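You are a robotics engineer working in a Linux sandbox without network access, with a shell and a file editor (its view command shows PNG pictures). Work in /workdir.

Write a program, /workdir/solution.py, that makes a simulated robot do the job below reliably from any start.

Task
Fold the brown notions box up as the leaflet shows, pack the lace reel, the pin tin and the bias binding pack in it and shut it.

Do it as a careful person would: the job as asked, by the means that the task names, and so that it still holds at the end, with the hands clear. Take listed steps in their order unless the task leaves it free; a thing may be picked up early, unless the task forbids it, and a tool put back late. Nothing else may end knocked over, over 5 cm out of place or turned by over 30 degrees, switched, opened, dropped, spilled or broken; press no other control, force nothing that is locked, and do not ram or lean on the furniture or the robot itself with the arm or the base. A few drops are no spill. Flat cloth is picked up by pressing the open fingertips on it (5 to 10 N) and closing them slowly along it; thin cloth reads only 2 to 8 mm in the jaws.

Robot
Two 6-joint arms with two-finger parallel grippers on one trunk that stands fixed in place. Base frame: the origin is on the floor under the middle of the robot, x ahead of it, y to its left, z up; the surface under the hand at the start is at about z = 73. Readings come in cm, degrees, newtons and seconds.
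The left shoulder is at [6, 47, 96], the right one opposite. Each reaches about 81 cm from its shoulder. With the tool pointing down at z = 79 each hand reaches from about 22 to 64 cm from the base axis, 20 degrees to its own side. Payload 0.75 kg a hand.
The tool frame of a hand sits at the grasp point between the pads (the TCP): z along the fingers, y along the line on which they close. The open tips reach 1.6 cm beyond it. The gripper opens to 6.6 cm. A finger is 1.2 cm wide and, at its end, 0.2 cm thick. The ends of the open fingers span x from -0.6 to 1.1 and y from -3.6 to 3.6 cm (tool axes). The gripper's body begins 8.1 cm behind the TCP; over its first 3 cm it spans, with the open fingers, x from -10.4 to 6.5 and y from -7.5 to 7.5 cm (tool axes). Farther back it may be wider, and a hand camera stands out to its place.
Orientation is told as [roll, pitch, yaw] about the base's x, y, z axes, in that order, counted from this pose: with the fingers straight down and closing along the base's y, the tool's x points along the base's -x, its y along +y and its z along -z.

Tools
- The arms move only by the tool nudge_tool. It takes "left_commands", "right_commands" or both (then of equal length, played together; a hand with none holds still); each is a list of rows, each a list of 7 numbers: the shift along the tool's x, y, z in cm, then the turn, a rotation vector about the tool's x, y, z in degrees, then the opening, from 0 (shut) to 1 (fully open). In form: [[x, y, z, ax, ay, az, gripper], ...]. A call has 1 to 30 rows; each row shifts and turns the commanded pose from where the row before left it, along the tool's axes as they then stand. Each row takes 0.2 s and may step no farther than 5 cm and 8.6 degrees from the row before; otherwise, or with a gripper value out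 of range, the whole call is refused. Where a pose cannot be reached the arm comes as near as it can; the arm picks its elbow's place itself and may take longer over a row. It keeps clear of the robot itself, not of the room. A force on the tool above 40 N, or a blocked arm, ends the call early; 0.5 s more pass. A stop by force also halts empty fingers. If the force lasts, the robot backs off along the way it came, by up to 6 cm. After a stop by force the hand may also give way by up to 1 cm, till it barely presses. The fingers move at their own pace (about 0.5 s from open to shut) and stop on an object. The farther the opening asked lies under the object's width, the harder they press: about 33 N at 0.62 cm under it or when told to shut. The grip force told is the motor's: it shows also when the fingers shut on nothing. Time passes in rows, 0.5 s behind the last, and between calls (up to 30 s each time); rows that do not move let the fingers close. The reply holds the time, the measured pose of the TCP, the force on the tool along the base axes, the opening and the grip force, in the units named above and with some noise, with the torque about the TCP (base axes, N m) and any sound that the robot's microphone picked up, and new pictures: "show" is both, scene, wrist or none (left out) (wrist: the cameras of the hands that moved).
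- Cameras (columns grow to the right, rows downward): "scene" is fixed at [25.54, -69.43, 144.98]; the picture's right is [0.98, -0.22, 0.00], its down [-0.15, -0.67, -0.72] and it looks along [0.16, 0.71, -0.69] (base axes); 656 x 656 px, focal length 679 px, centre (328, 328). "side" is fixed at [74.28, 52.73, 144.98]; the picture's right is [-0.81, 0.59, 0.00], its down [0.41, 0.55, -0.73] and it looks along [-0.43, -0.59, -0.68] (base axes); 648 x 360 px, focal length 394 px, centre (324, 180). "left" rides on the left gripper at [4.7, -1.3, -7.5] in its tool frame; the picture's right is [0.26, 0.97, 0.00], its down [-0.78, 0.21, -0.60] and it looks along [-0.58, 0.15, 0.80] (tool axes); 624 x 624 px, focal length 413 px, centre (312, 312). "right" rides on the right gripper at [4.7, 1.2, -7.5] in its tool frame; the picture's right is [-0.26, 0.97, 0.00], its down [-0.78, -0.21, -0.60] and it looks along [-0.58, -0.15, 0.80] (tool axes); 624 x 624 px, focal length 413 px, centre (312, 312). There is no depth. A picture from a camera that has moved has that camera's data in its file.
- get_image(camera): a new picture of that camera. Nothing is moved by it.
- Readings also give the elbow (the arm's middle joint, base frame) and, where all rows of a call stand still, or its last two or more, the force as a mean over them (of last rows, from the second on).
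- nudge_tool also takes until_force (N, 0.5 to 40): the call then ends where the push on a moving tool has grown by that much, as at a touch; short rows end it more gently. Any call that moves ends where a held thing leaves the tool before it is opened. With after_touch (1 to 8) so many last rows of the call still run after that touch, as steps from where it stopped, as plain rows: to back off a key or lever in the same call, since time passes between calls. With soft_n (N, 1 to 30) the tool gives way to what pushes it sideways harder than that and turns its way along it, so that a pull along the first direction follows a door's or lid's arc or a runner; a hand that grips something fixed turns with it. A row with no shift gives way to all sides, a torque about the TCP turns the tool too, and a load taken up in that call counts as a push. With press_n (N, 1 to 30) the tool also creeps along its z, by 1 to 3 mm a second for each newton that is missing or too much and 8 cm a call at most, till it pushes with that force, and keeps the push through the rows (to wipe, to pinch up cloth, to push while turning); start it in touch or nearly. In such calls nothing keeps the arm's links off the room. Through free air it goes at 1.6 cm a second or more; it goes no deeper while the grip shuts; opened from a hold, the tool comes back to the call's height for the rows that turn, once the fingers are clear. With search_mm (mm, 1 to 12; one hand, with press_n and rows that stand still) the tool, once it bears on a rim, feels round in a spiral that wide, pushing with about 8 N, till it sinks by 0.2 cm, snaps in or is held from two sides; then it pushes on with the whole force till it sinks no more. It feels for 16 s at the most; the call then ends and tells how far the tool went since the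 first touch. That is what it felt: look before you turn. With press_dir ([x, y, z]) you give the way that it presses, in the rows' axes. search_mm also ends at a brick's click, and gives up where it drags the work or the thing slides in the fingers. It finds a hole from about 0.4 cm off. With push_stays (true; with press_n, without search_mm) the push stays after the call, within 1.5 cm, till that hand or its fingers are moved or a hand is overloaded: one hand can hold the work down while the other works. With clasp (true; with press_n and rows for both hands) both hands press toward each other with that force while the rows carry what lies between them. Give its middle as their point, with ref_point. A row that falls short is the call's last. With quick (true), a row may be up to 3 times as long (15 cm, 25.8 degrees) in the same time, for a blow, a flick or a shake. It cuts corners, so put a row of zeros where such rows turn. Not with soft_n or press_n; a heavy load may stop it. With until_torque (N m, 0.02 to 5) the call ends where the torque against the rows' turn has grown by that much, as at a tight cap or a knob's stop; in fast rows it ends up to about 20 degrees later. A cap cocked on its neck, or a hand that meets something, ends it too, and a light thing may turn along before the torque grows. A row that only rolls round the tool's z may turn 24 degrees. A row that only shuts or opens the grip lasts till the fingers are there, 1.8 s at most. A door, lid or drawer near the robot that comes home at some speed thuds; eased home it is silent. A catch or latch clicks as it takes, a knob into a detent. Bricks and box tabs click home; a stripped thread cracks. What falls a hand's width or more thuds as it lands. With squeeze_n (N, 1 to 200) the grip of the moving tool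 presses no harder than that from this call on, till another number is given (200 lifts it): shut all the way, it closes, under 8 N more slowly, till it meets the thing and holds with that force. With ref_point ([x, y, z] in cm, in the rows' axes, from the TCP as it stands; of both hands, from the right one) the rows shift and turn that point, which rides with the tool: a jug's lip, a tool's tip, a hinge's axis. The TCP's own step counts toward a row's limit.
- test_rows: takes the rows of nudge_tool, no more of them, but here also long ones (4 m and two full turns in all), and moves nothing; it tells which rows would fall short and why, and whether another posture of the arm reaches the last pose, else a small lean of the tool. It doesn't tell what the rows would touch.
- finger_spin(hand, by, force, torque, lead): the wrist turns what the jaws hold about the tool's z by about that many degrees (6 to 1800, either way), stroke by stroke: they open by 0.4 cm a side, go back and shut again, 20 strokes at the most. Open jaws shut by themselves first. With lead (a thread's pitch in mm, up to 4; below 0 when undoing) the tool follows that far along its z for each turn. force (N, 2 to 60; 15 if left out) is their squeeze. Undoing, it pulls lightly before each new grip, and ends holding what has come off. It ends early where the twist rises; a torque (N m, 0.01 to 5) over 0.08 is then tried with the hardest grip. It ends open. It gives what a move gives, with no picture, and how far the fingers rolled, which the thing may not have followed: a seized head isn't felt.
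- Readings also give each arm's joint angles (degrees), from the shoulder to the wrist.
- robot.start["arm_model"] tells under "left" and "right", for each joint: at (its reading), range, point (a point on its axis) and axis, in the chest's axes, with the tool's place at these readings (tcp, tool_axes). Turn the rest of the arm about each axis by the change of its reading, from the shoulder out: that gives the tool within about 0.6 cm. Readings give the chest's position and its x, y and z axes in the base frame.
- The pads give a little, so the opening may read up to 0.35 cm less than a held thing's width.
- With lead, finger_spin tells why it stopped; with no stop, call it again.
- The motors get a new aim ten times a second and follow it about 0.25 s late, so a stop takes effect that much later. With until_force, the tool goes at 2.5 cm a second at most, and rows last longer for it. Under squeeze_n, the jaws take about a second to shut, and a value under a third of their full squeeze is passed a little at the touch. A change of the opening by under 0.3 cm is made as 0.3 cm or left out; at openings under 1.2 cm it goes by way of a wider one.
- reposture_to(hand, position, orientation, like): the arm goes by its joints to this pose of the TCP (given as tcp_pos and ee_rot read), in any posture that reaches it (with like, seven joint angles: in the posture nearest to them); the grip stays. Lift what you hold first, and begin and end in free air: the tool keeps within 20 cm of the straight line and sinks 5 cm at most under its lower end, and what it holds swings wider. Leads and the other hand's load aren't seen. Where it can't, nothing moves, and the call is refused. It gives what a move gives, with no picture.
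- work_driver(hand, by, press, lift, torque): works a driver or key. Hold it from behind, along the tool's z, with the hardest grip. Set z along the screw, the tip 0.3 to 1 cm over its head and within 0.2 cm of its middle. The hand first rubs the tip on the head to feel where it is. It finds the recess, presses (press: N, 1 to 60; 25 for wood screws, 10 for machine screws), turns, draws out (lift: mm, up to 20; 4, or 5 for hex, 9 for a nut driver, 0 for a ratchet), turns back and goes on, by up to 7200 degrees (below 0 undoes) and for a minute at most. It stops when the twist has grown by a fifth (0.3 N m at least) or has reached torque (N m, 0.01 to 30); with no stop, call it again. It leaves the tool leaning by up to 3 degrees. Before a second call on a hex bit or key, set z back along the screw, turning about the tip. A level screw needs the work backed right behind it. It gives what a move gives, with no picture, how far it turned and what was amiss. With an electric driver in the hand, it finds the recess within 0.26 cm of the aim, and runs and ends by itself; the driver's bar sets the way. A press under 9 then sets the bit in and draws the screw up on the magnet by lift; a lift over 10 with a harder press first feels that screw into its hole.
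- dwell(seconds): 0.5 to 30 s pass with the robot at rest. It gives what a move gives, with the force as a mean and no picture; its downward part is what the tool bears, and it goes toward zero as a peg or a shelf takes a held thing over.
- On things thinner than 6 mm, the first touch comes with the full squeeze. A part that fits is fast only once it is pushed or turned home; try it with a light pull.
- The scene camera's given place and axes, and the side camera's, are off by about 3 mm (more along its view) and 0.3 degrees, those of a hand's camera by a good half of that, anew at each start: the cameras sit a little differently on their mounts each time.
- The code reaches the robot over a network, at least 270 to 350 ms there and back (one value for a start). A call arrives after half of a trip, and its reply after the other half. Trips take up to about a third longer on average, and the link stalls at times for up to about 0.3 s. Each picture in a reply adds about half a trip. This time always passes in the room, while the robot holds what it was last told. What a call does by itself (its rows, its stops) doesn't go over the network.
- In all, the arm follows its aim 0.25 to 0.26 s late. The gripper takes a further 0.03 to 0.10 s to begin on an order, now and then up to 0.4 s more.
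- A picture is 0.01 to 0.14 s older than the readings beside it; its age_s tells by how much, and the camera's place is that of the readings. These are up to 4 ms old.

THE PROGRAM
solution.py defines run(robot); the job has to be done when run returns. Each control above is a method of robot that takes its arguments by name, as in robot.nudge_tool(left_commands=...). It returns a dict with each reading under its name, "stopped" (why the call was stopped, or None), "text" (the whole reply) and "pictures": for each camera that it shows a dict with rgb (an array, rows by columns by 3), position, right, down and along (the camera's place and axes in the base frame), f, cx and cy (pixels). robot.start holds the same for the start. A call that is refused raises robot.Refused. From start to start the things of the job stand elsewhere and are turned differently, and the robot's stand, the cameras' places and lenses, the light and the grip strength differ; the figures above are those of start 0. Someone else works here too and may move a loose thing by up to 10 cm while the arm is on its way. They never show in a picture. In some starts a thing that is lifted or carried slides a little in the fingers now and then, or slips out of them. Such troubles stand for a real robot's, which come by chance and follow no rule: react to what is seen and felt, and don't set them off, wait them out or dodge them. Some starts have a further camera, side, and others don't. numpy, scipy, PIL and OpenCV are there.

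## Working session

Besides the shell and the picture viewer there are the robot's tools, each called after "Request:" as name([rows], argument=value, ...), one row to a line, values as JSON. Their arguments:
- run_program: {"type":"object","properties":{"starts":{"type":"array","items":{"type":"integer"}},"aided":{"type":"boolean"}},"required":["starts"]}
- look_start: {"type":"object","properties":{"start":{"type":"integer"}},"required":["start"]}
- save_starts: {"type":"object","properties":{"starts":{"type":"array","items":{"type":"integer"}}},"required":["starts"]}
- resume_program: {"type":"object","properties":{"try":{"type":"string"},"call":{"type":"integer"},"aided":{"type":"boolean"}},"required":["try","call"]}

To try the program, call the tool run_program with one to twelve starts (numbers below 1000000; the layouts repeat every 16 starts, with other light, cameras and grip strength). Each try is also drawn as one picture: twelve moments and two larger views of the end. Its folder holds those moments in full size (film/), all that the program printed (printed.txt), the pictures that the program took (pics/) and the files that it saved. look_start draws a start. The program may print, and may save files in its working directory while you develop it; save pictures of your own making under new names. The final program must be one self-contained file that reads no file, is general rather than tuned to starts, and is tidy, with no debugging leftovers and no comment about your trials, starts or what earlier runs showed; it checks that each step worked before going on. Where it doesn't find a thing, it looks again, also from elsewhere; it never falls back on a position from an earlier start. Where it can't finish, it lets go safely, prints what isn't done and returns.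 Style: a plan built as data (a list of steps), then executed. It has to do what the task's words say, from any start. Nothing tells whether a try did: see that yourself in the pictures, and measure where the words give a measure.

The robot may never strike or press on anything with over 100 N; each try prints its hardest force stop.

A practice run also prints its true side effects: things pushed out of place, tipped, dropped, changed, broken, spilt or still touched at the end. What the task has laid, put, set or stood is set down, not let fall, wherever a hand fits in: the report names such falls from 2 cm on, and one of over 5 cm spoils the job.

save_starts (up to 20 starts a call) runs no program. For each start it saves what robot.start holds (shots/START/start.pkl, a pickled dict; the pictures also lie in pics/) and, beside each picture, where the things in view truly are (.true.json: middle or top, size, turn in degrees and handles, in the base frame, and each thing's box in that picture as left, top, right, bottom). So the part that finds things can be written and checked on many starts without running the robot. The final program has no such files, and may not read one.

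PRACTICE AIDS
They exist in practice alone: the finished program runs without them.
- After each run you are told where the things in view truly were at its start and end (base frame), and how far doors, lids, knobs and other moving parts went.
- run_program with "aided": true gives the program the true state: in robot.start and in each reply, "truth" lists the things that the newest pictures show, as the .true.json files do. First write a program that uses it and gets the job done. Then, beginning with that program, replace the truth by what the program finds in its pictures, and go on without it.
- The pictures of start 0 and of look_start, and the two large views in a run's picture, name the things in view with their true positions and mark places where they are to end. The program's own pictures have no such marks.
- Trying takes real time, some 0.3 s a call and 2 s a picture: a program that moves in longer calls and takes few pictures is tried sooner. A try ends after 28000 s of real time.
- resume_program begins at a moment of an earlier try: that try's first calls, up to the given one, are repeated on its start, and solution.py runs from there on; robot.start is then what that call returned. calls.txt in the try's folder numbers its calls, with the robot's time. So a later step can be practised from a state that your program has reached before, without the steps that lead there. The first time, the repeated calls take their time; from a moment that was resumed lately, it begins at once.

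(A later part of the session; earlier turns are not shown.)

```bash
cd /workdir && cat dev/base.py dev/kin.py dev/mot.py dev/h1.py dev/box.py
```

```text
import numpy as np, cv2, pickle, json
from scipy.spatial.transform import Rotation as Rot
np.set_printoptions(precision=2, suppress=True, linewidth=200)
R0=np.diag([-1.,1.,-1.])
def eul(e): return Rot.from_euler('xyz',e,degrees=True).as_matrix()@R0
def rv(v): return Rot.from_rotvec(v,degrees=True).as_matrix()
def logr(R): return Rot.from_matrix(R).as_rotvec(degrees=True)
def unit(v):
    v=np.asarray(v,float); return v/np.linalg.norm(v)
def frame(z,y):
    z=unit(z); y=np.asarray(y,float); y=unit(y-z*(y@z)); return np.column_stack([np.cross(y,z),y,z])
class Bot:
    def __init__(s,robot,cmd=None):
        s.r=robot; s.last=robot.start; s.n=0
        s.cmd={h:s.pose(h) for h in('left','right')} if cmd is None else cmd
        s.g={h:min(1,s.last[h+'_width']/6.6) for h in('left','right')}
        s.rd=dict(robot.start)
    def pose(s,h):
        rd=getattr(s,'rd',s.last)
        return np.array(rd[h+'_tcp_pos']),eul(rd[h+'_ee_rot'])
    def take(s,r):
        s.last=r; s.rd.update(r); s.n+=1; return r
    def rows(s,h,way,step=2.5,turn=6):
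        p,R=s.cmd[h]; out=[]; g=s.g[h]
        for w in way:
            q=p if w[0] is None else np.asarray(w[0],float); Q=R if w[1] is None else w[1]
            g=g if len(w)<3 or w[2] is None else w[2]
            d=logr(R.T@Q); n=max(1,int(np.ceil(max(np.linalg.norm(q-p)/step,np.linalg.norm(d)/turn)-1e-6)))
            dp=(q-p)/n
            for i in range(n):
                out.append([*(R.T@dp),*(d/n),g]); R=R@rv(d/n)
            p=q
        return out,(p,R),g
    def go(s,left=None,right=None,step=2.5,turn=6,log=True,**kw):
        pl={h:s.rows(h,w,step,turn) for h,w in(('left',left),('right',right)) if w}
        n=max(len(v[0]) for v in pl.values())
        for h,v in pl.items(): v[0].extend([[0,0,0,0,0,0,v[2]]]*(n-len(v[0])))
        for i in range(0,n,30):
            r=s.take(s.r.nudge_tool(**{h+'_commands':[[float(x) for x in row] for row in v[0][i:i+30]] for h,v in pl.items()},**kw))
            if r['stopped']: break
        for h,v in pl.items():
            s.cmd[h]=v[1]; s.g[h]=v[2]
            if log: s.tell(h)
        if r['stopped']: print('  STOP',r['stopped'])
        return r
    def tell(s,h):
        p,R=s.pose(h); c,C=s.cmd[h]
        print(f"#{s.n} t={s.rd['time_s']:.1f} {h[0]} p={p} e={p-c} er={logr(R@C.T)} F={np.array(s.rd[h+'_ft_force'])} w={s.rd[h+'_width']}")
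    def pic(s,cam):
        r=s.take(s.r.get_image(camera=cam)); return r['pictures'][cam]
    def truth(s):
        t=s.last.get('truth'); 
        if t is None: return {}
        if isinstance(t,dict): t=t.get('things',t)
        return {x['name'].replace('brown notions box','').strip() or 'box':x for x in t}
SHORT={'left side':'LS','right side':'RS','left front ear':'LF','right front ear':'RF','left back ear':'LB','right back ear':'RB','front wall':'FW','wall top':'WT','inner wall':'IW','back wall':'BW','lid':'LID','left lid wing':'LW','right lid wing':'RW','lid flap':'FL'}
def show(b,cam='scene',tag=''):
    b.pic(cam); t=b.truth(); x=t.get('box',{})
    print('  ',tag,f'[{b.n}]',x.get('centre'),x.get('yaw'),x.get('tilt'),' '.join(f"{v}={t[k]['now']:.0f}" for k,v in SHORT.items() if k in t and abs(t[k]['now'])>.6))
    return t
def rep(b,h,p,R):
    e=Rot.from_matrix(R@R0).as_euler('xyz',degrees=True)
    b.take(b.r.reposture_to(hand=h,position=[float(x) for x in p],orientation=[float(x) for x in e])); b.cmd[h]=(np.array(p,float),R)
import numpy as np
from base import eul,logr  #X
SIDE={'left':1,'right':-1}
def Ry(a):
    c,s=np.cos(np.radians(a)),np.sin(np.radians(a)); return np.array([[c,0,s],[0,1,0],[-s,0,c]])
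def Rz(a):
    c,s=np.cos(np.radians(a)),np.sin(np.radians(a)); return np.array([[c,-s,0],[s,c,0],[0,0,1]])
def Rx(a):
    c,s=np.cos(np.radians(a)),np.sin(np.radians(a)); return np.array([[1,0,0],[0,c,-s],[0,s,c]])
TOOL=19.97
def shoulder(h): return np.array([6.,47.*SIDE[h],96.])
def chain(h,q):
    S=shoulder(h); A=Rz(q[0]); B=A@Ry(q[1]); E=S+B@[5.955,0,30]; C=B@Ry(q[2]); W=E+30*C[:,2]
    D=C@Rz(q[3]); F=D@Ry(q[4]); R=F@Rz(q[5])
    return W+TOOL*R[:,2],R,np.array([S,S,E,E,W,W]),np.array([A[:,2],A[:,1],A[:,1],C[:,2],D[:,1],R[:,2]])
def fk(h,q): return chain(h,q)[:2]
def jac(h,q):
    p,R,P,A=chain(h,q); return np.vstack([np.cross(A,p-P).T,A.T])
def qread(h,rd):
    q=np.array(rd[h+'_joint angles'],float)[[0,1,3,4,5,6]]; return q*[-SIDE[h],1,1,-SIDE[h],1,-SIDE[h]]
LO=np.array([-175,-104,2,-175,-105,-175.]); HI=np.array([175,70,178,175,126,175.])
def ik(h,p,R,near=None):
    w=np.asarray(p)-TOOL*R[:,2]-shoulder(h); a=np.degrees(np.arctan2(w[1],w[0])); r=np.hypot(w[0],w[1]); d=np.hypot(r,w[2]); U=np.hypot(5.955,30); o=np.degrees(np.arctan2(5.955,30))
    c=(d*d-U*U-900)/(60*U)
    if abs(c)>1: return None
    e=np.arccos(c); b=np.degrees(np.arctan2(r,w[2])-np.arctan2(30*np.sin(e),U+30*np.cos(e)))-o; e=np.degrees(e)+o
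    M=(Rz(a)@Ry(b+e)).T@R; t=np.degrees(np.arccos(np.clip(M[2,2],-1,1)))
    f=np.degrees(np.arctan2(M[1,2],M[0,2])); g=np.degrees(np.arctan2(M[2,1],-M[2,0]))
    wr=lambda x:(x+180)%360-180
    Q=[np.array([a,b,e,f,t,g]),np.array([a,b,e,wr(f+180),-t,wr(g+180)])]
    return Q[0] if near is None else min(Q,key=lambda q:np.abs(q-near).sum())
def qfuse(h,rd):
    q=qread(h,rd);p,R=fk(h,q);J=jac(h,q);J[:3]*=np.pi/180
    A=np.vstack([J[:3]/.012,J[3:]/.03,np.eye(6)/.03]);y=np.r_[(rd[h+'_tcp_pos']-p)/.012,logr(eul(rd[h+'_ee_rot'])@R.T)/.03,np.zeros(6)]
    return q+np.linalg.lstsq(A,y,rcond=None)[0]
CAL={(4,'left'):[-.9,-.23,.47,.1,-2.12,-.9],(4,'right'):[-.88,.3,-.42,.36,2.1,.16],(9,'left'):[.59,-.13,.33,-1.18,.07,1.61],(9,'right'):[1.1,.01,.17,-2.07,-1.11,2.33]}
GIVE=np.array([.87,.26,.2,.69,.33,8])
def wrench(*FP): return sum(np.r_[F,np.cross(r,F)] for F,r in FP)
def lag(h,q,s):
    p,R,P,A=chain(h,q); t=np.zeros(6)
    for k,c,m in((1,(P[1]+P[2])/2,.8),(2,(P[2]+P[4])/2,.7),(4,P[4]+R[:,2]*7,.9)):
        for j in(1,2):
            if j<=k: t[j]+=np.cross((c-P[j])/100,[0,0,-9.81*m])@A[j]
    return np.array([0,-.145*t[1],-.11*t[2],0,0,0])+s*np.array([.12,.35+.055*abs(t[1]),.3,.15,.2,.15])
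class Arm:
    def __init__(a,h,rd,off):
        a.h=h; a.off=np.array(off,float); a.sync(rd); a.g=min(1,rd[h+'_width']/6.6)
    def sync(a,rd):
        a.q=qfuse(a.h,rd); a.aim=(np.array(rd[a.h+'_tcp_pos']),eul(rd[a.h+'_ee_rot'])); a.s=np.zeros(6); a.w=np.zeros(6)
    def want(a): return fk(a.h,a.q+a.off)
    def solve(a,p,R):
        q=ik(a.h,p,R,a.q+a.off)
        if q is None or (q<LO+1).any() or (q>HI-1).any() or q[2]<20: raise RuntimeError(f'unreachable {a.h} {p} {q}')
        return q-a.off
    def row(a,q,g,w):
        a.s=np.clip(a.s+(q-a.q)/.12,-1,1); a.q=q; a.g=g; a.w=w
        p,R=fk(a.h,q+lag(a.h,q,a.s)-GIVE*(jac(a.h,q).T@w)/100); P,Q=a.aim; a.aim=(p,R)
        return [float(x) for x in(*(Q.T@(p-P)),*logr(Q.T@R),g)]
class Rob:
    def __init__(s,robot,st,box=None):
        s.r=robot; s.rd=dict(robot.start); s.last=robot.start; s.n=0; s.box=box
        s.arm={h:Arm(h,s.rd,CAL[st,h]) for h in SIDE}
    def anchor(s,h,p=None,R=None):
        a=s.arm[h]; q=qfuse(h,s.rd)
        if p is not None: a.q=q; q2=a.solve(np.asarray(p,float),R); a.s=np.clip((q2-q)/.12,-1,1); q=q2
        a.q=q; p,R=fk(h,q+lag(h,q,a.s)); e=Rot.from_matrix(R@R0).as_euler('xyz',degrees=True); k=-SIDE[h]
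        s.take(s.r.reposture_to(hand=h,position=[float(x) for x in p],orientation=[float(x) for x in e],like=[float(x) for x in(k*q[0],q[1],0,q[2],k*q[3],q[4],k*q[5])])); a.aim=(p,R)
    take=Bot.take; pic=Bot.pic; truth=Bot.truth
    def true(s,h): return fk(h,qfuse(h,s.rd)+s.arm[h].off)
    def go(s,left=None,right=None,step=2.5,turn=5,log=True,joint=False,**kw):
        W={h:w for h,w in(('left',left),('right',right)) if w}; rows={h:[] for h in W}
        for i in range(max(map(len,W.values()))):
            seg={}; n=1
            for h,w in W.items():
                a=s.arm[h]; p,R=a.want(); x=w[min(i,len(w)-1)]
                p2=p if x[0] is None else np.asarray(x[0],float); R2=R if x[1] is None else x[1]; g=a.g if len(x)<3 or x[2] is None else min(1,x[2]/6.6)
                d=logr(R.T@R2); seg[h]=(p,R,p2,d,g,a.q,a.solve(p2,R2) if joint else None,a.w,np.asarray(x[3],float) if len(x)>3 else np.zeros(6))
                n=max(n,np.linalg.norm((seg[h][8]-a.w)[:3])/5)
                n=max(n,np.linalg.norm(p2-p)/step,np.linalg.norm(d)/turn)
                if joint: n=max(n,np.abs(seg[h][6]-a.q).max()/turn*1.2)
            n=int(np.ceil(n-1e-6))
            for k in range(1,n+1):
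                for h,(p,R,p2,d,g,q1,q2,w1,w2) in seg.items():
                    a=s.arm[h]; rows[h].append(a.row(q1+(q2-q1)*k/n if joint else a.solve(p+(p2-p)*k/n,R@rv(d*k/n)),g,w1+(w2-w1)*k/n))
        for i in range(0,len(next(iter(rows.values()))),30):
            r=s.take(s.r.nudge_tool(**{h+'_commands':v[i:i+30] for h,v in rows.items()},**kw))
            extra=[l for l in r['text'].split('\n') if not l.startswith(('stops so','left_','right_','time_s','chest','left joints','right joints'))]
            if extra: print('   TXT',extra)
            if r['stopped']:
                for h in W: s.arm[h].sync(s.rd)
                break
        if log:
            for h in W: s.tell(h)
        return r
    def tell(s,h):
        p,R=s.true(h); c,C=s.arm[h].want()
        print(f"#{s.n} t={s.rd['time_s']:.0f} {h[0]} e={(p-c).round(2)} er={logr(R@C.T).round(1)} F={np.array(s.rd[h+'_ft_force']).round(0)} w={s.rd[h+'_width']} g={s.rd[h+'_gripper_force']}")
    def B(s,u,v,z): return Rz(s.box[2])@[u,v,0]+[s.box[0],s.box[1],73+z]
    def look(s,cam,tag=''):
        t=show(s,cam,tag)
        M={'box':(0,0),'front wall':(0,-9.3),'back wall':(0,9.3),'lid':(0,18.1),'inner wall':(0,-14.75)}
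        if 'box' in t:
            ax=[np.array(t[k]['axis'][:2])*sg for k,sg in(('front wall',-1),('back wall',1)) if k in t]
            y=t['box']['yaw']
            if ax: v=np.mean(ax,0); y=(y+np.degrees(np.arctan2(v[1],v[0])))/2
            s.box=np.array([*t['box']['centre'][:2],y])
        return t
def lean(h,p,t,roll=0):
    d=unit(np.r_[(np.asarray(p)-shoulder(h))[:2],0]); z=d*np.sin(np.radians(t))+[0,0,-np.cos(np.radians(t))]
    return frame(z,np.cross([0,0,1],d))@Rz(roll)
def tip(p,R,w=0,sg=0): return (np.asarray(p)-R@[0,sg*w/2,1.6],R,w)
def cs(a): return np.cos(np.radians(a)),np.sin(np.radians(a))
UP=np.array([0,0,1.])
def hinge_tool(e,phi,lam,sg): return rv(np.cross(e,UP)*phi)@frame(-UP,sg*e)@Ry(lam)
def push(F,R): return wrench((np.asarray(F,float),R@[0,0,1.6]))
TABLE=73.
# name: parent, hinge point (u,v), outward direction, length
PANELS={'LS':('F',(-8.65,0),(-1,0),4.8),'RS':('F',(8.65,0),(1,0),4.8),
 'LF':('LS',(-8.65,-6.57),(0,-1),6.),'RF':('RS',(8.65,-6.57),(0,-1),6.),'LB':('LS',(-8.65,6.57),(0,1),5.4),'RB':('RS',(8.65,6.57),(0,1),5.4),
 'FW':('F',(0,-6.9),(0,-1),4.8),'WT':('FW',(0,-11.7),(0,-1),.71),'IW':('WT',(0,-12.41),(0,-1),4.7),
 'BW':('F',(0,6.9),(0,1),4.8),'LID':('BW',(0,11.7),(0,1),12.8),'LW':('LID',(-8.2,19.3),(-1,0),4.),'RW':('LID',(8.2,19.3),(1,0),4.),'FL':('LID',(0,24.5),(0,1),3.9)}
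class Box:
    def __init__(s,pose,ang=None): s.pose=np.array(pose,float); s.ang={k:0. for k in PANELS}|(ang or {})
    def but(s,**ang): return Box(s.pose,s.ang|ang)
    def T(s,k):
        if k=='F': return Rz(s.pose[2]),np.array([*s.pose[:2],TABLE+.15])
        par,o,e,_=PANELS[k]; R,p=s.T(par); o=np.array([*o,0.]); Q=rv(np.cross([*e,0],UP)*s.ang[k]); return R@Q,p+R@(o-Q@o)
    def pt(s,k,u,v,z=0): R,p=s.T(k); return p+R@[u,v,z]
    def hinge(s,k):
        par,o,e,_=PANELS[k]; R,p=s.T(par); return p+R@[*o,0],R@[*e,0],R[:,2]
```

```bash
cd /workdir && cat dev/ops.py dev/e16.py
```

```text
DBG=0
HOME={h:np.array([30,33*SIDE[h],97.]) for h in SIDE}
def ok(h,ways,far=59.2):
    for w in ways:
        if np.linalg.norm(w[0]-TOOL*w[1][:,2]-shoulder(h))>far: return False
        q=ik(h,w[0],w[1])
        if q is None or (q<LO+3).any() or (q>HI-3).any(): return False
    return True
def corner(R,down): d=R[:,0]@down; return .6*np.clip(d/.05,-1,1)
def at(p,R,w=0,f=0,F=None,g=None,down=-UP,xc=None):
    r=R@[corner(R,down) if xc is None else xc,f*w/2,1.6]
    return (p-r,R,w if g is None else g,np.zeros(6) if F is None else wrench((np.asarray(F,float),r)))
class Ex(Rob):
    def __init__(s,robot,st,pose,ang=None,hands=SIDE):
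        Rob.__init__(s,robot,st,np.array(pose,float)); s.b=Box(pose,ang)
        for h in hands: s.anchor(h)
    def see(s,cam='scene',tag=''):
        t=s.look(cam,tag); s.b.pose=np.array(s.box,float)
        for k,v in SHORT.items():
            if k in t: s.b.ang[v]=t[k]['now']
    def peek(s,cam,tag=''): show(s,cam,tag)
    def travel(s,h,w,z=85):
        a=s.arm[h]; p,R=a.want(); q=np.array(w[0]); q[2]=max(q[2],z)
        if p[2]<z-.5: s.go(**{h:[(np.r_[p[:2],z],R)]},step=3,log=0)
        s.go(**{h:[(q,w[1],w[2])]},joint=True,step=4,turn=7,log=0,squeeze_n=200)
        if q[2]>w[0][2]+.01: s.go(**{h:[w[:3]]},log=0)
    def home(s,h): s.travel(h,(HOME[h],lean(h,HOME[h],0),6.6))
    def hold(s,h,p,F=16,lam=None):
        for l in range(20,55,5) if lam is None else [lam]:
            R=lean(h,p,l)
            if ok(h,[at(p,R),at(p+11*UP,R)],58): break
        s.travel(h,at(p+3*UP,R)); s.go(**{h:[at(p+UP,R),at(p,R),at(p,R,F=F*UP)]},step=1)
    def unhold(s,h):
        p,R=s.arm[h].want(); s.go(**{h:[(p,R),(p+3*UP,R)]},log=0)
    def pick_lean(s,h,k,t,phis,rs=(0,6)):
        O,e,n=s.b.hinge(k); ax=np.cross(e,n); O=O+t*ax
        sg=1 if (frame(-UP,e)[:,0]@(shoulder(h)-O))>0 else -1
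        for lam in range(0,45,5):
            for l in(-lam,lam):
                W=[(O+r*(rv(ax*max(phi,0))@n)+(3*e if phi<=0 else 0),hinge_tool(e,phi,l,sg)) for phi in phis for r in rs]
                if ok(h,W,58): print('  lean',k,h,l,sg); return l,sg
        raise RuntimeError('no lean '+k)
    def pinch(s,h,k,t,lam,sg,a=None,top=35,L=None):
        O,e,n=s.b.hinge(k); O=O+t*np.cross(e,n)+.15*n; L=L or PANELS[k][3]; a=a or min(6.25-L,1.9); gap=6.6-a-L
        def P(phi,w,Fi=0,Fo=0,g=None,z=0,a=a):
            R=hinge_tool(e,phi,lam,sg); xc=corner(R,-UP if phi<0 else hinge_tool(e,phi,0,sg)[:,2]); ri=R@[xc,-sg*w/2,1.6]; ro=R@[xc,sg*w/2,1.6]
            return (O-a*e+UP*(z+.2*max(0,cs(phi)[1]))-ri,R,w if g is None else g,wrench((Fi*UP,ri),(Fo*UP,ro)))
        w=a+L; f=-2.2; G=lambda *W,**kw:s.go(**{h:list(W)},**kw)
        s.travel(h,P(f,6.6,z=2.5))
        G(P(f,6.6,z=1),P(f,6.6),P(f,6.6,12),step=1,log=0)
        G(*[P(f,w-.2,13,g=w-1)]*3,*[P(f,w-.2,16,g=w-1)]*2,squeeze_n=14)
        if s.rd[h+'_gripper_force']<4: raise RuntimeError('not seated')
        w=s.rd[h+'_width']+.1; a=w-L
        wd=lambda th:np.hypot(a+L*cs(th)[0],L*cs(th)[1])-.1
        G(P(0,w,17,-3,w-1,a=a),P(2,w,17,-3,w-1,a=a),P(20,wd(26),17,-2,w-1,a=a),P(top,wd(top*1.25),17,-2,w-1.3,a=a),turn=3)
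        w=s.rd[h+'_width']
        G(*[P(top,w+.5,10,a=a)]*2,P(top,w+.5,z=.2,a=a),P(top,6.6,z=1.5,a=1),P(0,6.6,z=2.5,a=1),log=0)
    def grab(s,h,k,t,lam,sg,th0,deep=3,L=None,O=None):
        H,e,n=s.b.hinge(k); e=unit(e*[1,1,0]); n=UP; O=(H if O is None else O)+t*np.cross(e,n); L=L or PANELS[k][3]; R=hinge_tool(e,0,lam,sg)
        E=lambda th:(L*cs(th)[0]+.15*cs(th)[1],L*cs(th)[1]-.15*cs(th)[0])
        d=min(deep,E(th0)[1]-.3)
        def P(th,w=None,g=None):
            x,z=E(th); ww=d/np.tan(np.radians(th))+.3/cs(th)[1]; ww=min(ww,x+.2)
            return at(O+e*(x-ww/2)+n*(z-d),R,g=w if w is not None else ww-.3 if ww>1.6 else 0)
        G=lambda *W,**kw:s.go(**{h:list(W)},**kw); p=P(th0,6.6)
        s.travel(h,(p[0]+(d+1)*UP,*p[1:]),z=min(85,p[0][2]+d+1) if np.linalg.norm(s.arm[h].want()[0]-p[0])<8 else 85)
        G(p,log=0); G(*[P(th) for th in np.linspace(th0,90,9)],P(90),P(90),squeeze_n=30)
        return O,e,L-d
    def roll(s,h,O,e,r,lam,sg,phi,g=0,**kw):
        def P(f): R=hinge_tool(e,f,lam,sg); z=hinge_tool(e,f,0,sg)[:,2]; return at(O-r*z,R,g=g,down=z)
        s.go(**{h:[P(f) for f in phi]},**kw)
    def letgo(s,h,up=4):
        p,R=s.arm[h].want(); s.go(**{h:[(p,R,2),(p,R,3),(p,R,4.5),(p,R,6),(p,R,6.6),(p+up*UP,R,6.6)]},log=0)
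    def wall(s,h,k,t,top=50):
        lam,sg=s.pick_lean(h,k,t,(-3,20,35,top))
        s.pinch(h,k,t,lam,sg); s.see(h,'pinched')
        s.grab(h,k,t,lam,sg,s.b.ang[k]); s.peek(h,'grab1'); s.letgo(h,2); s.see(h,'free')
        O,e,r=s.grab(h,k,t,lam,sg,s.b.ang[k],2.4); s.peek(h,'grab2')
        s.roll(h,O,e,r,lam,sg,np.linspace(0,top,6),squeeze_n=200); s.peek(h,'over')
        s.roll(h,O,e,r,lam,sg,np.linspace(top,0,6),log=0); s.letgo(h); s.see(h,'done')
    def drag(s,h,goal):
        for i in range(3):
            d=np.r_[goal[:2]-s.b.pose[:2],0]; a=goal[2]-s.b.pose[2]
            if np.linalg.norm(d)<.7 and abs(a)<2.5: break
            p=s.b.pt('F',0,0,.15); R=lean(h,p,15); Q=Rz(a)@R; F=12*UP
            s.travel(h,at(p+2*UP,R,6.6),z=78); u=-.5*12*unit(d)
            s.go(**{h:[at(p+UP,R,6.6),at(p,R,6.6),at(p,R,6.6,F=F),at(p,R,6.6,F=F+u),at(p+d,Q,6.6,F=F+u),at(p+d,Q,6.6,F=F),at(p+d,Q,6.6),at(p+d+3*UP,Q,6.6)]},step=1,log=0); s.see(h,'drag')
    def ear(s,h,k,top=152):
        side=PANELS[k][0]; su=PANELS[side][2][0]; ev=PANELS[k][2][1]
        def P(f,g=0,z=0,th=86):
            R,_=s.b.but(**{side:90 if su>0 else 86,k:f}).T(k); p=s.b.but(**{side:th,k:f}).pt(k,su*(8.65+2.7),ev*(6.57+4.3))
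            return at(p+z*UP,frame(-su*R[:,0],sg*R[:,2]),g=g,xc=0)
        best=None
        for sg in(1,-1):
            Q=[ik(h,*P(f)[:2]) for f in range(0,top+1,8)]
            if any(q is None for q in Q): raise RuntimeError('ear far')
            Q=np.array(Q)
            if np.abs(np.diff(Q[:,5])).max()<90 and np.abs(Q[:,5]).max()<170:
                sc=P(0)[1][:,0]@s.b.hinge(k)[1]
                if best is None or sc>best[0]: best=(sc,sg)
        sg=best[1]; print('  ear',k,best); G=lambda *W,**kw:s.go(**{h:list(W)},**kw)
        s.travel(h,P(0,4.5,4),z=83); G(P(0,4.5),*[P(0)]*4,step=1.5,log=0); s.peek(h,'held')
        G(*[P(f) for f in np.linspace(0,top,20)],turn=8.1); s.peek(h,'turned')
        G(*[P(f,th=85) for f in np.linspace(top,92,9)],*[P(92,2.5,th=85)]*3,P(92,2.5,4,th=85),turn=8,log=0); s.see(h,'done')
    def move(s,h,p,yaw,q,yaw2=None,w=4):
        def RR(p,y):
            d=np.r_[cs(y),0]; sg=1 if frame(-UP,d)[:,0]@(shoulder(h)-p)>0 else -1
            for lam in range(0,-50,-5):
                R=frame(-UP,sg*d)@Ry(lam)
                if ok(h,[at(p,R),at(p+9*UP,R)],58): return R
        R=RR(p,yaw); R2=RR(q,yaw if yaw2 is None else yaw2); G=lambda *W,**kw:s.go(**{h:list(W)},**kw)
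        s.travel(h,at(p+3*UP,R,g=6.6)); G(at(p,R,g=6.6),step=1); G(*[at(p,R)]*7,at(p+7*UP,R),squeeze_n=10)
        G(at(q+7*UP,R2),at(q+UP,R2),at(q,R2),at(q,R2),*[at(q,R2,g=w+1)]*3,at(q+7*UP,R2,g=w+1)); s.peek(h)
    def front(s,h):
        lam,sg=s.pick_lean(h,'IW',0,(-3,20,42,56))
        s.pinch(h,'IW',0,lam,sg,a=1.1,top=42); s.see(h,'pinched')
        assert s.b.ang['IW']>3
        rel=s.b.ang['IW']+s.b.ang['WT']; O=s.b.pt('WT',0,-12.1)
        s.grab(h,'IW',0,lam,sg,rel,L=5,O=O); s.peek(h,'grab1'); s.letgo(h,2); s.see(h,'free')
        rel=s.b.ang['IW']+s.b.ang['WT']
        O,e,r=s.grab(h,'IW',0,lam,sg,rel,2.,L=5,O=O); s.peek(h,'grab2')
        s.roll(h,O,e,r,lam,sg,np.linspace(0,54,6),squeeze_n=200); s.peek(h,'over')
        def P(f,rel):
            b=s.b.but(FW=f,WT=rel/2,IW=rel/2); z=hinge_tool(e,f+rel-90,0,sg)[:,2]
            return at(b.pt('IW',0,-12.1-r),hinge_tool(e,f+rel-90,lam2,sg),g=0,down=z)
        for lam2 in(0,-5,5,-10,10,-15,15,-20,20,-25,25,-30,30):
            if ok(h,[P(90,50)],58.5): break
        print('  lam2',lam2); G=lambda *W,**kw:s.go(**{h:list(W)},**kw)
        G(P(5,125),P(15,105),P(30,85),P(45,70),P(60,60),step=1); s.peek(h,'carry')
        G(P(75,54),P(90,50),step=1); s.peek(h,'carry')
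        G(P(75,58),P(60,68),P(50,75),step=1,log=0); s.letgo(h); s.see(h,'done')
    def tuck(s,h):
        O,e,n=s.b.hinge('FW'); sg=1 if (frame(-UP,-e)[:,0]@(shoulder(h)-O))>0 else -1
        def T(f,tilt,w=6.6,out=0,back=0,g=None,hT=3.7):
            R=hinge_tool(-e,-tilt,0,sg); p=s.b.but(FW=f).pt('FW',0,-6.9-hT,-.15-out)
            return at(p-back*R[:,2],R,w,-sg,g=g,xc=0)
        def P(f,rel,wt=5,r=3.3,g=None):
            b=s.b.but(FW=f,WT=wt,IW=rel-wt); d=b.pt('IW',0,-12.41-r,-.15)-b.pt('FW',0,-6.9-3.7,-.15)
            tilt=min(0,-np.degrees(np.arctan2(d[2],-d@e))); R=hinge_tool(-e,-tilt,0,sg)
            return T(f,tilt,d@R[:,1]*sg,g=g,hT=3.7+min(0,d[2]))
        f=s.b.ang['FW']; G=lambda *W,**kw:s.go(**{h:list(W)},**kw)
        s.travel(h,T(f,-25,out=1.5,back=7),z=86); G(T(f,-25,out=1.5),T(60,-30),T(75,-42),T(86,-52),step=1); s.peek(h,'t1')
        G(T(86,-52,5.6),T(86,-52,4.6),P(86,75),P(86,90),P(86,100),step=.7,squeeze_n=200); s.peek(h,'t2')
        G(P(86,115),P(87,130,10),step=.7); s.peek(h,'t3')
        G(P(88,140,20),P(88,150,30),P(89,160,45),step=.5); s.peek(h,'t4')
        G(*[P(90,180,90,r=2.4,g=0)]*6,step=.7); s.peek(h,'t5')
        p,R=s.arm[h].want(); G(*[(p,R,3)]*3,(p+5*UP,R,3),log=0); s.see(h,'done')
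    def shift(s,d):
        W={}
        for h in SIDE:
            p,R=s.arm[h].want(); r=R@[corner(R,-UP),0,1.6]; u=-.5*14*unit(d); F=lambda f:wrench((f,r))
            W[h]=[(p,R,0,F(14*UP)),(p,R,0,F(14*UP+u)),(p+d,R,0,F(14*UP+u)),(p+d,R,0,F(16*UP))]
        s.go(**W,step=.7); s.see('right','shifted')
    def regain(s,h,F):
        a=s.arm[h]; p,R=a.want(); s.anchor(h,p+1.5*UP,R)
def tuck(s,h):
    O,e,n=s.b.hinge('FW'); sg=1 if (frame(-UP,-e)[:,0]@(shoulder(h)-O))>0 else -1; bias=np.zeros(3)
    def T(f,tilt,w=6.6,out=0,back=0,g=None,hT=3.3,z=0):
        R=hinge_tool(-e,-tilt,0,sg); p=s.b.but(FW=f).pt('FW',0,-6.9-hT,-.15-out)
        return at(p-back*R[:,2]+bias+z*UP,R,w,-sg,g=g,xc=0)
    def P(f,rel,wt=3,g=None,hT=3.3):
        b=s.b.but(FW=f,WT=wt,IW=rel-wt); d=b.pt('IW',0,-17.1,-.15)-b.pt('FW',0,-6.9-hT,-.15)
        tilt=min(0,-np.degrees(np.arctan2(d[2],-d@e)-np.arcsin(.9/np.linalg.norm(d)))); R=hinge_tool(-e,-tilt,0,sg)
        return T(f,tilt,d@R[:,1]*sg,g=g,hT=hT)
    f=s.b.ang['FW']; G=lambda *W,**kw:s.go(**{h:list(W)},**kw)
    s.travel(h,T(f,-30,out=1.2,back=7,hT=4.2),z=86); G(T(f,-30,out=1.2,hT=4.2),T(f,-30,out=.5,hT=4.4),T(60,-30,hT=3.6),step=1); s.peek(h)
    for f in(70,78,84,88):
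        G(T(f,-30),step=1); bias-=(s.true(h)[0]-s.arm[h].want()[0]+bias)*[1,1,0]; s.peek(h)
    G(T(88,-30)); s.peek(h)
    for rel in(72,82,92,102,115,130,145):
        G(P(88,rel),P(88,rel),step=.7,squeeze_n=20); s.peek(h,str(rel))
    G(*[P(90,180,90,g=0)]*6,step=.7,squeeze_n=200); s.peek(h,'t5')
    p,R=s.arm[h].want(); G(*[(p,R,3)]*3,(p+5*UP,R,3),log=0); s.see(h,'done')
def run(robot):
    b=Ex(robot,9,[40,-8.3,-1.3],dict(LS=75,RS=74,LF=80,RF=80,LB=80,RB=80,FW=42,IW=71),['right'])
    b.see('right'); tuck(b,'right'); b.home('right'); b.see()
```

```bash
cd /workdir && ls runs | tail -12 && ls runs/036_start9 runs/036_start9/pics runs/034_start9/pics | head -100 && cat runs/036_start9/printed.txt | cut -c1-220 | head -70; ls tmp
```

```text
025_start9
026_start9
027_start9
028_start9
029_start9
030_start9
031_start9
032_start9
033_start9
034_start9
035_start9
036_start9
runs/034_start9/pics:
176_scene.json
176_scene.png
178_right.json
178_right.png
187_right.json
187_right.png
191_right.json
191_right.png
193_right.json
193_right.png
198_right.json
198_right.png
200_right.json
200_right.png
202_right.json
202_right.png
204_right.json
204_right.png
208_right.json
208_right.png
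209_scene.json
209_scene.png
214_right.json
214_right.png
216_right.json
216_right.png
218_right.json
218_right.png
220_right.json
220_right.png
223_right.json
223_right.png
225_right.json
225_right.png
227_scene.json
227_scene.png

runs/036_start9:
calls.txt
film
film.png
pics
printed.txt
solution.py

runs/036_start9/pics:
211_scene.json
211_scene.png
213_right.json
213_right.png
218_right.json
218_right.png
220_right.json
220_right.png
222_right.json
222_right.png
224_right.json
224_right.png
226_right.json
226_right.png
229_right.json
229_right.png
231_right.json
231_right.png
233_right.json
233_right.png
235_right.json
235_right.png
237_right.json
237_right.png
239_right.json
239_right.png
241_right.json
241_right.png
243_right.json
243_right.png
245_right.json
245_right.png
248_right.json
248_right.png
251_scene.json
251_scene.png
    [2] [40.0, -8.3, 73.2] -1.0 0 LF=80 RF=80 LB=80 FW=42 WT=1 IW=71
#6 t=328 r e=[ 0.1  -0.31 -0.12] er=[-0.3  0.1 -0.2] F=[-7. -5.  3.] w=6.6 g=0.4
    [7] [40.0, -8.3, 73.3] -1.0 1 LS=69 LF=80 RF=80 FW=54 WT=1 IW=71 BW=1
#8 t=330 r e=[ 0.17 -0.44 -0.18] er=[-0.3  0.2 -0.2] F=[-7. -6.  4.] w=6.6 g=0.2
    [9] [40.0, -8.3, 73.3] -1.0 1 RS=72 LF=80 RF=80 FW=58 WT=1 IW=71 BW=1
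#10 t=331 r e=[ 0.39 -0.7  -0.19] er=[-0.4  0.2 -0.5] F=[-6. -8.  4.] w=6.6 g=0.4
    [11] [40.0, -8.3, 73.3] -1.0 1 RS=72 LF=81 RF=82 FW=70 WT=1 IW=71 BW=1
#12 t=332 r e=[ 0.59 -0.97 -0.14] er=[-0.4  0.1 -0.6] F=[-5. -8.  5.] w=6.6 g=0.7
    [13] [40.0, -8.3, 73.3] -1.0 1 RS=71 LF=84 RF=85 FW=77 WT=1 IW=71 BW=1
#14 t=334 r e=[ 0.8  -1.16 -0.19] er=[-0.5  0.1 -0.9] F=[-5. -9.  3.] w=6.6 g=0.2
    [15] [40.0, -8.3, 73.3] -1.0 1 RS=71 LF=90 RF=88 FW=83 WT=1 IW=69 BW=1
#16 t=336 r e=[ 1.01 -1.3  -0.2 ] er=[-0.6 -0.  -0.9] F=[ 1. -7.  0.] w=6.6 g=0.4
    [17] [40.0, -8.3, 73.3] -1.0 1 RS=71 LF=92 RF=90 FW=84 WT=1 IW=68 BW=1
#18 t=338 r e=[ 0.84 -1.08 -0.22] er=[-0.6 -0.7 -0.8] F=[10.  1. -6.] w=5.82 g=5.3
   72 [19] [40.0, -8.3, 73.2] -1.0 1 LS=70 LF=97 RF=95 FW=88 IW=67 BW=1
   TXT ['stopped in row 3 (right hand): the held thing left the tool; the commanded pose is now the measured one']
#20 t=340 r e=[0. 0. 0.] er=[0. 0. 0.] F=[-0. -2.  0.] w=5.62 g=0.8
   82 [21] [40.2, -8.3, 73.2] -1.0 0 LS=71 LF=88 RF=87 FW=83 WT=-2 IW=70
#22 t=342 r e=[ 0.98 -0.73  0.73] er=[ 0.  -0.7 -0.8] F=[ -7. -10.   3.] w=5.38 g=1.7
   92 [23] [40.1, -8.1, 73.6] -1.0 3 LS=71 LF=95 RF=94 FW=89 WT=-1 IW=66 BW=3
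#24 t=344 r e=[0.42 0.07 0.71] er=[ 0.4 -0.8 -0.3] F=[-7. -8.  2.] w=4.89 g=0.4
   102 [25] [39.8, -5.2, 73.9] -2.0 5 LF=81 RF=80 LB=80 FW=60 IW=70 BW=3 LID=2
#26 t=346 r e=[0.2  0.38 0.76] er=[ 0.8 -0.7  0.2] F=[-6. -7.  1.] w=4.47 g=0.1
   115 [27] [39.8, -3.6, 73.3] -2.0 1 LF=80 RF=80 LB=80 RB=80 FW=53 IW=70 BW=1
#28 t=348 r e=[0.24 0.35 0.59] er=[ 0.7 -0.9  0.3] F=[ 8.  9. -5.] w=3.87 g=0.0
   130 [29] [39.8, -3.2, 73.2] -2.0 0 LF=80 RF=80 LB=80 RB=80 FW=48 IW=70
#30 t=349 r e=[0.17 0.42 0.6 ] er=[ 0.6 -0.9  0.3] F=[ 8.  9. -6.] w=2.99 g=0.0
   145 [31] [39.8, -2.9, 73.2] -2.0 0 LF=80 RF=79 LB=80 RB=80 FW=49 IW=70
#32 t=352 r e=[0.16 0.4  0.66] er=[ 0.5 -0.9  0.3] F=[8. 9. 0.] w=0.21 g=30.4
   t5 [33] [39.5, -2.3, 73.3] -1.0 1 LF=80 RF=79 LB=80 RB=80 FW=41 WT=-2 IW=52 LID=1
   done [35] [39.5, -2.3, 73.2] -1.0 0 LF=80 RF=79 LB=80 RB=80 FW=41 WT=-1 IW=55
    [38] [39.5, -2.3, 73.2] -1.0 0 LS=71 RS=72 LF=80 RF=79 LB=80 RB=80
D.pkl
D2.pkl
a.png
fits.pkl
leaf.png
m0.png
m1.png
m2.png
m3.png
med.npy
r.png
s.png
top.png
```

View /workdir/start0/pics/000_scene.png

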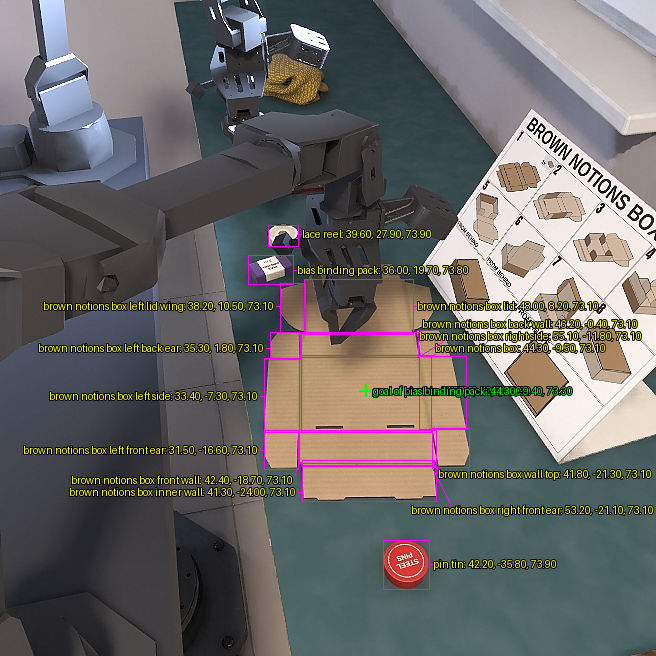

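```bash
cd /workdir && cat sheet.py && python3 sheet.py 036_start9 '*right*' 4 380 0 12; cat runs/036_start9/calls.txt | tail -45 | cut -c1-150
```

```text
import sys,glob,cv2,numpy as np
from PIL import Image
# sheet.py run pattern cols size [from to]
run,pat,cols,sz=sys.argv[1],sys.argv[2],int(sys.argv[3]),int(sys.argv[4])
d=glob.glob(f'/workdir/runs/{int(run):03d}_*')[0] if run.isdigit() else run
fs=sorted(f for p in pat.split(',') for f in glob.glob(f'{d}/pics/*{p}*.png'))
if len(sys.argv)>5: fs=[f for f in fs if int(sys.argv[5])<=int(f.split('/')[-1].split('_')[0])<=int(sys.argv[6])]
ims=[]
for f in fs:
    a=np.array(Image.open(f).convert('RGB')); k=sz/max(a.shape[:2]); a=cv2.resize(a,None,fx=k,fy=k,interpolation=cv2.INTER_AREA)
    o=np.zeros((sz,sz,3),np.uint8); o[:a.shape[0],:a.shape[1]]=a[:sz,:sz]; cv2.putText(o,f.split('/')[-1][:-4],(3,14),0,.5,(255,255,0),1); ims.append(o)
while len(ims)%cols: ims.append(ims[0]*0)
Image.fromarray(np.vstack([np.hstack(ims[i:i+cols]) for i in range(0,len(ims),cols)])).save('/workdir/tmp/s.png')
161 309.5 s get_image
162 311.5 s nudge_tool
163 311.8 s get_image
164 314.0 s nudge_tool
165 317.3 s nudge_tool
166 317.6 s get_image
167 318.1 s get_image
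168 319.3 s reposture_to
169 319.6 s get_image
170 320.8 s nudge_tool
171 324.2 s nudge_tool
172 325.2 s nudge_tool
173 328.1 s nudge_tool
174 328.4 s get_image
175 329.6 s nudge_tool
176 329.9 s get_image
177 331.1 s nudge_tool
178 331.4 s get_image
179 332.5 s nudge_tool
180 332.9 s get_image
181 334.0 s nudge_tool
182 334.4 s get_image
183 335.5 s nudge_tool
184 335.9 s get_image
185 337.7 s nudge_tool
186 338.1 s get_image
187 340.1 s nudge_tool
188 340.4 s get_image
189 342.2 s nudge_tool
190 342.5 s get_image
191 344.1 s nudge_tool
192 344.4 s get_image
193 346.0 s nudge_tool
194 346.3 s get_image
195 347.7 s nudge_tool
196 348.0 s get_image
197 349.4 s nudge_tool
198 349.7 s get_image
199 352.1 s nudge_tool
200 352.4 s get_image
201 355.5 s nudge_tool
202 355.8 s get_image
203 357.0 s nudge_tool
204 359.4 s nudge_tool
205 359.7 s get_imageTraceback (most recent call last):
  File "/workdir/sheet.py", line 13, in <module>
    Image.fromarray(np.vstack([np.hstack(ims[i:i+cols]) for i in range(0,len(ims),cols)])).save('/workdir/tmp/s.png')
                    ~~~~~~~~~^^^^^^^^^^^^^^^^^^^^^^^^^^^^^^^^^^^^^^^^^^^^^^^^^^^^^^^^^^^^
    return _nx.concatenate(arrs, 0, dtype=dtype, casting=casting)
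           ~~~~~~~~~~~~~~~^^^^^^^^^^^^^^^^^^^^^^^^^^^^^^^^^^^^^^^
ValueError: need at least one array to concatenate
```

View /workdir/tmp/s.png

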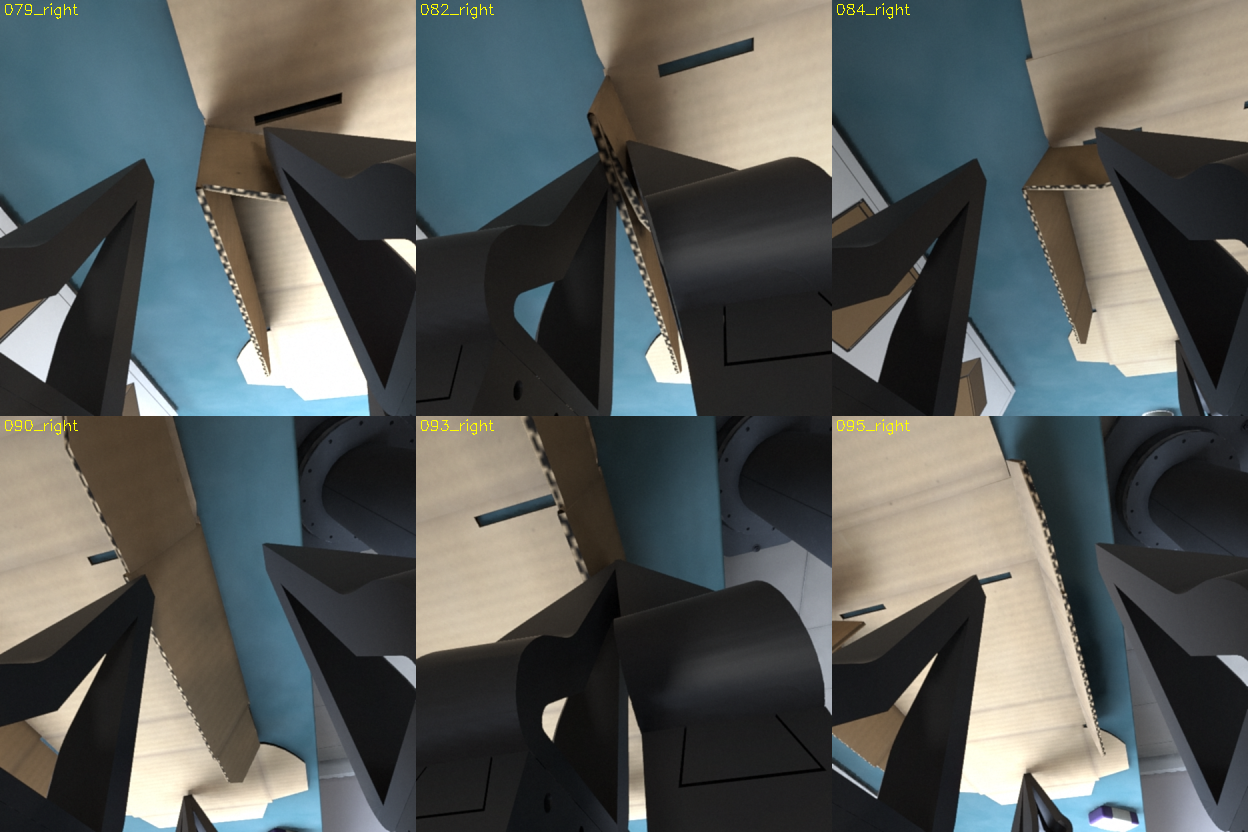

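View /workdir/tmp/leaf.png

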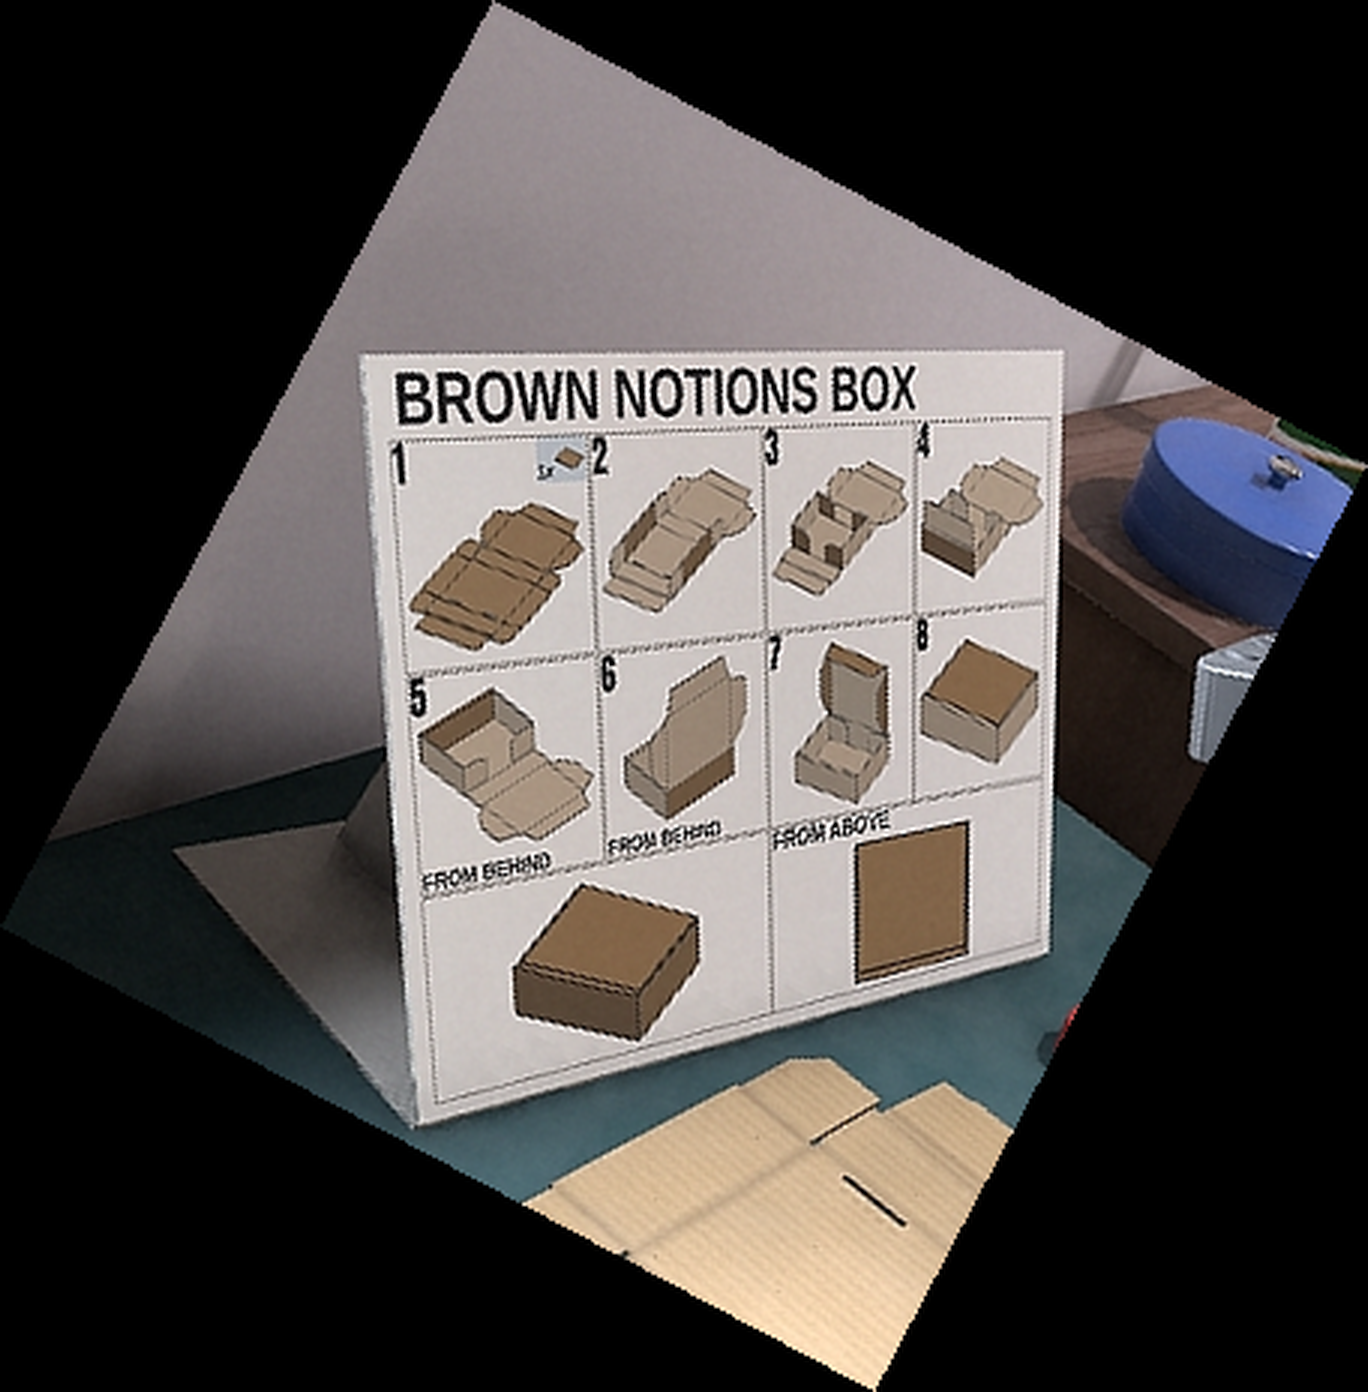

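```bash
cd /workdir && python3 sheet.py 36 right 4 360 213 237; ls runs/036_start9/film
```

```text
00_318s.png
01_318s.png
02_318s.png
03_318s.png
04_336s.png
05_336s.png
06_355s.png
07_355s.png
08_360s.png
09_360s.png
10_360s.png
11_360s.png
```

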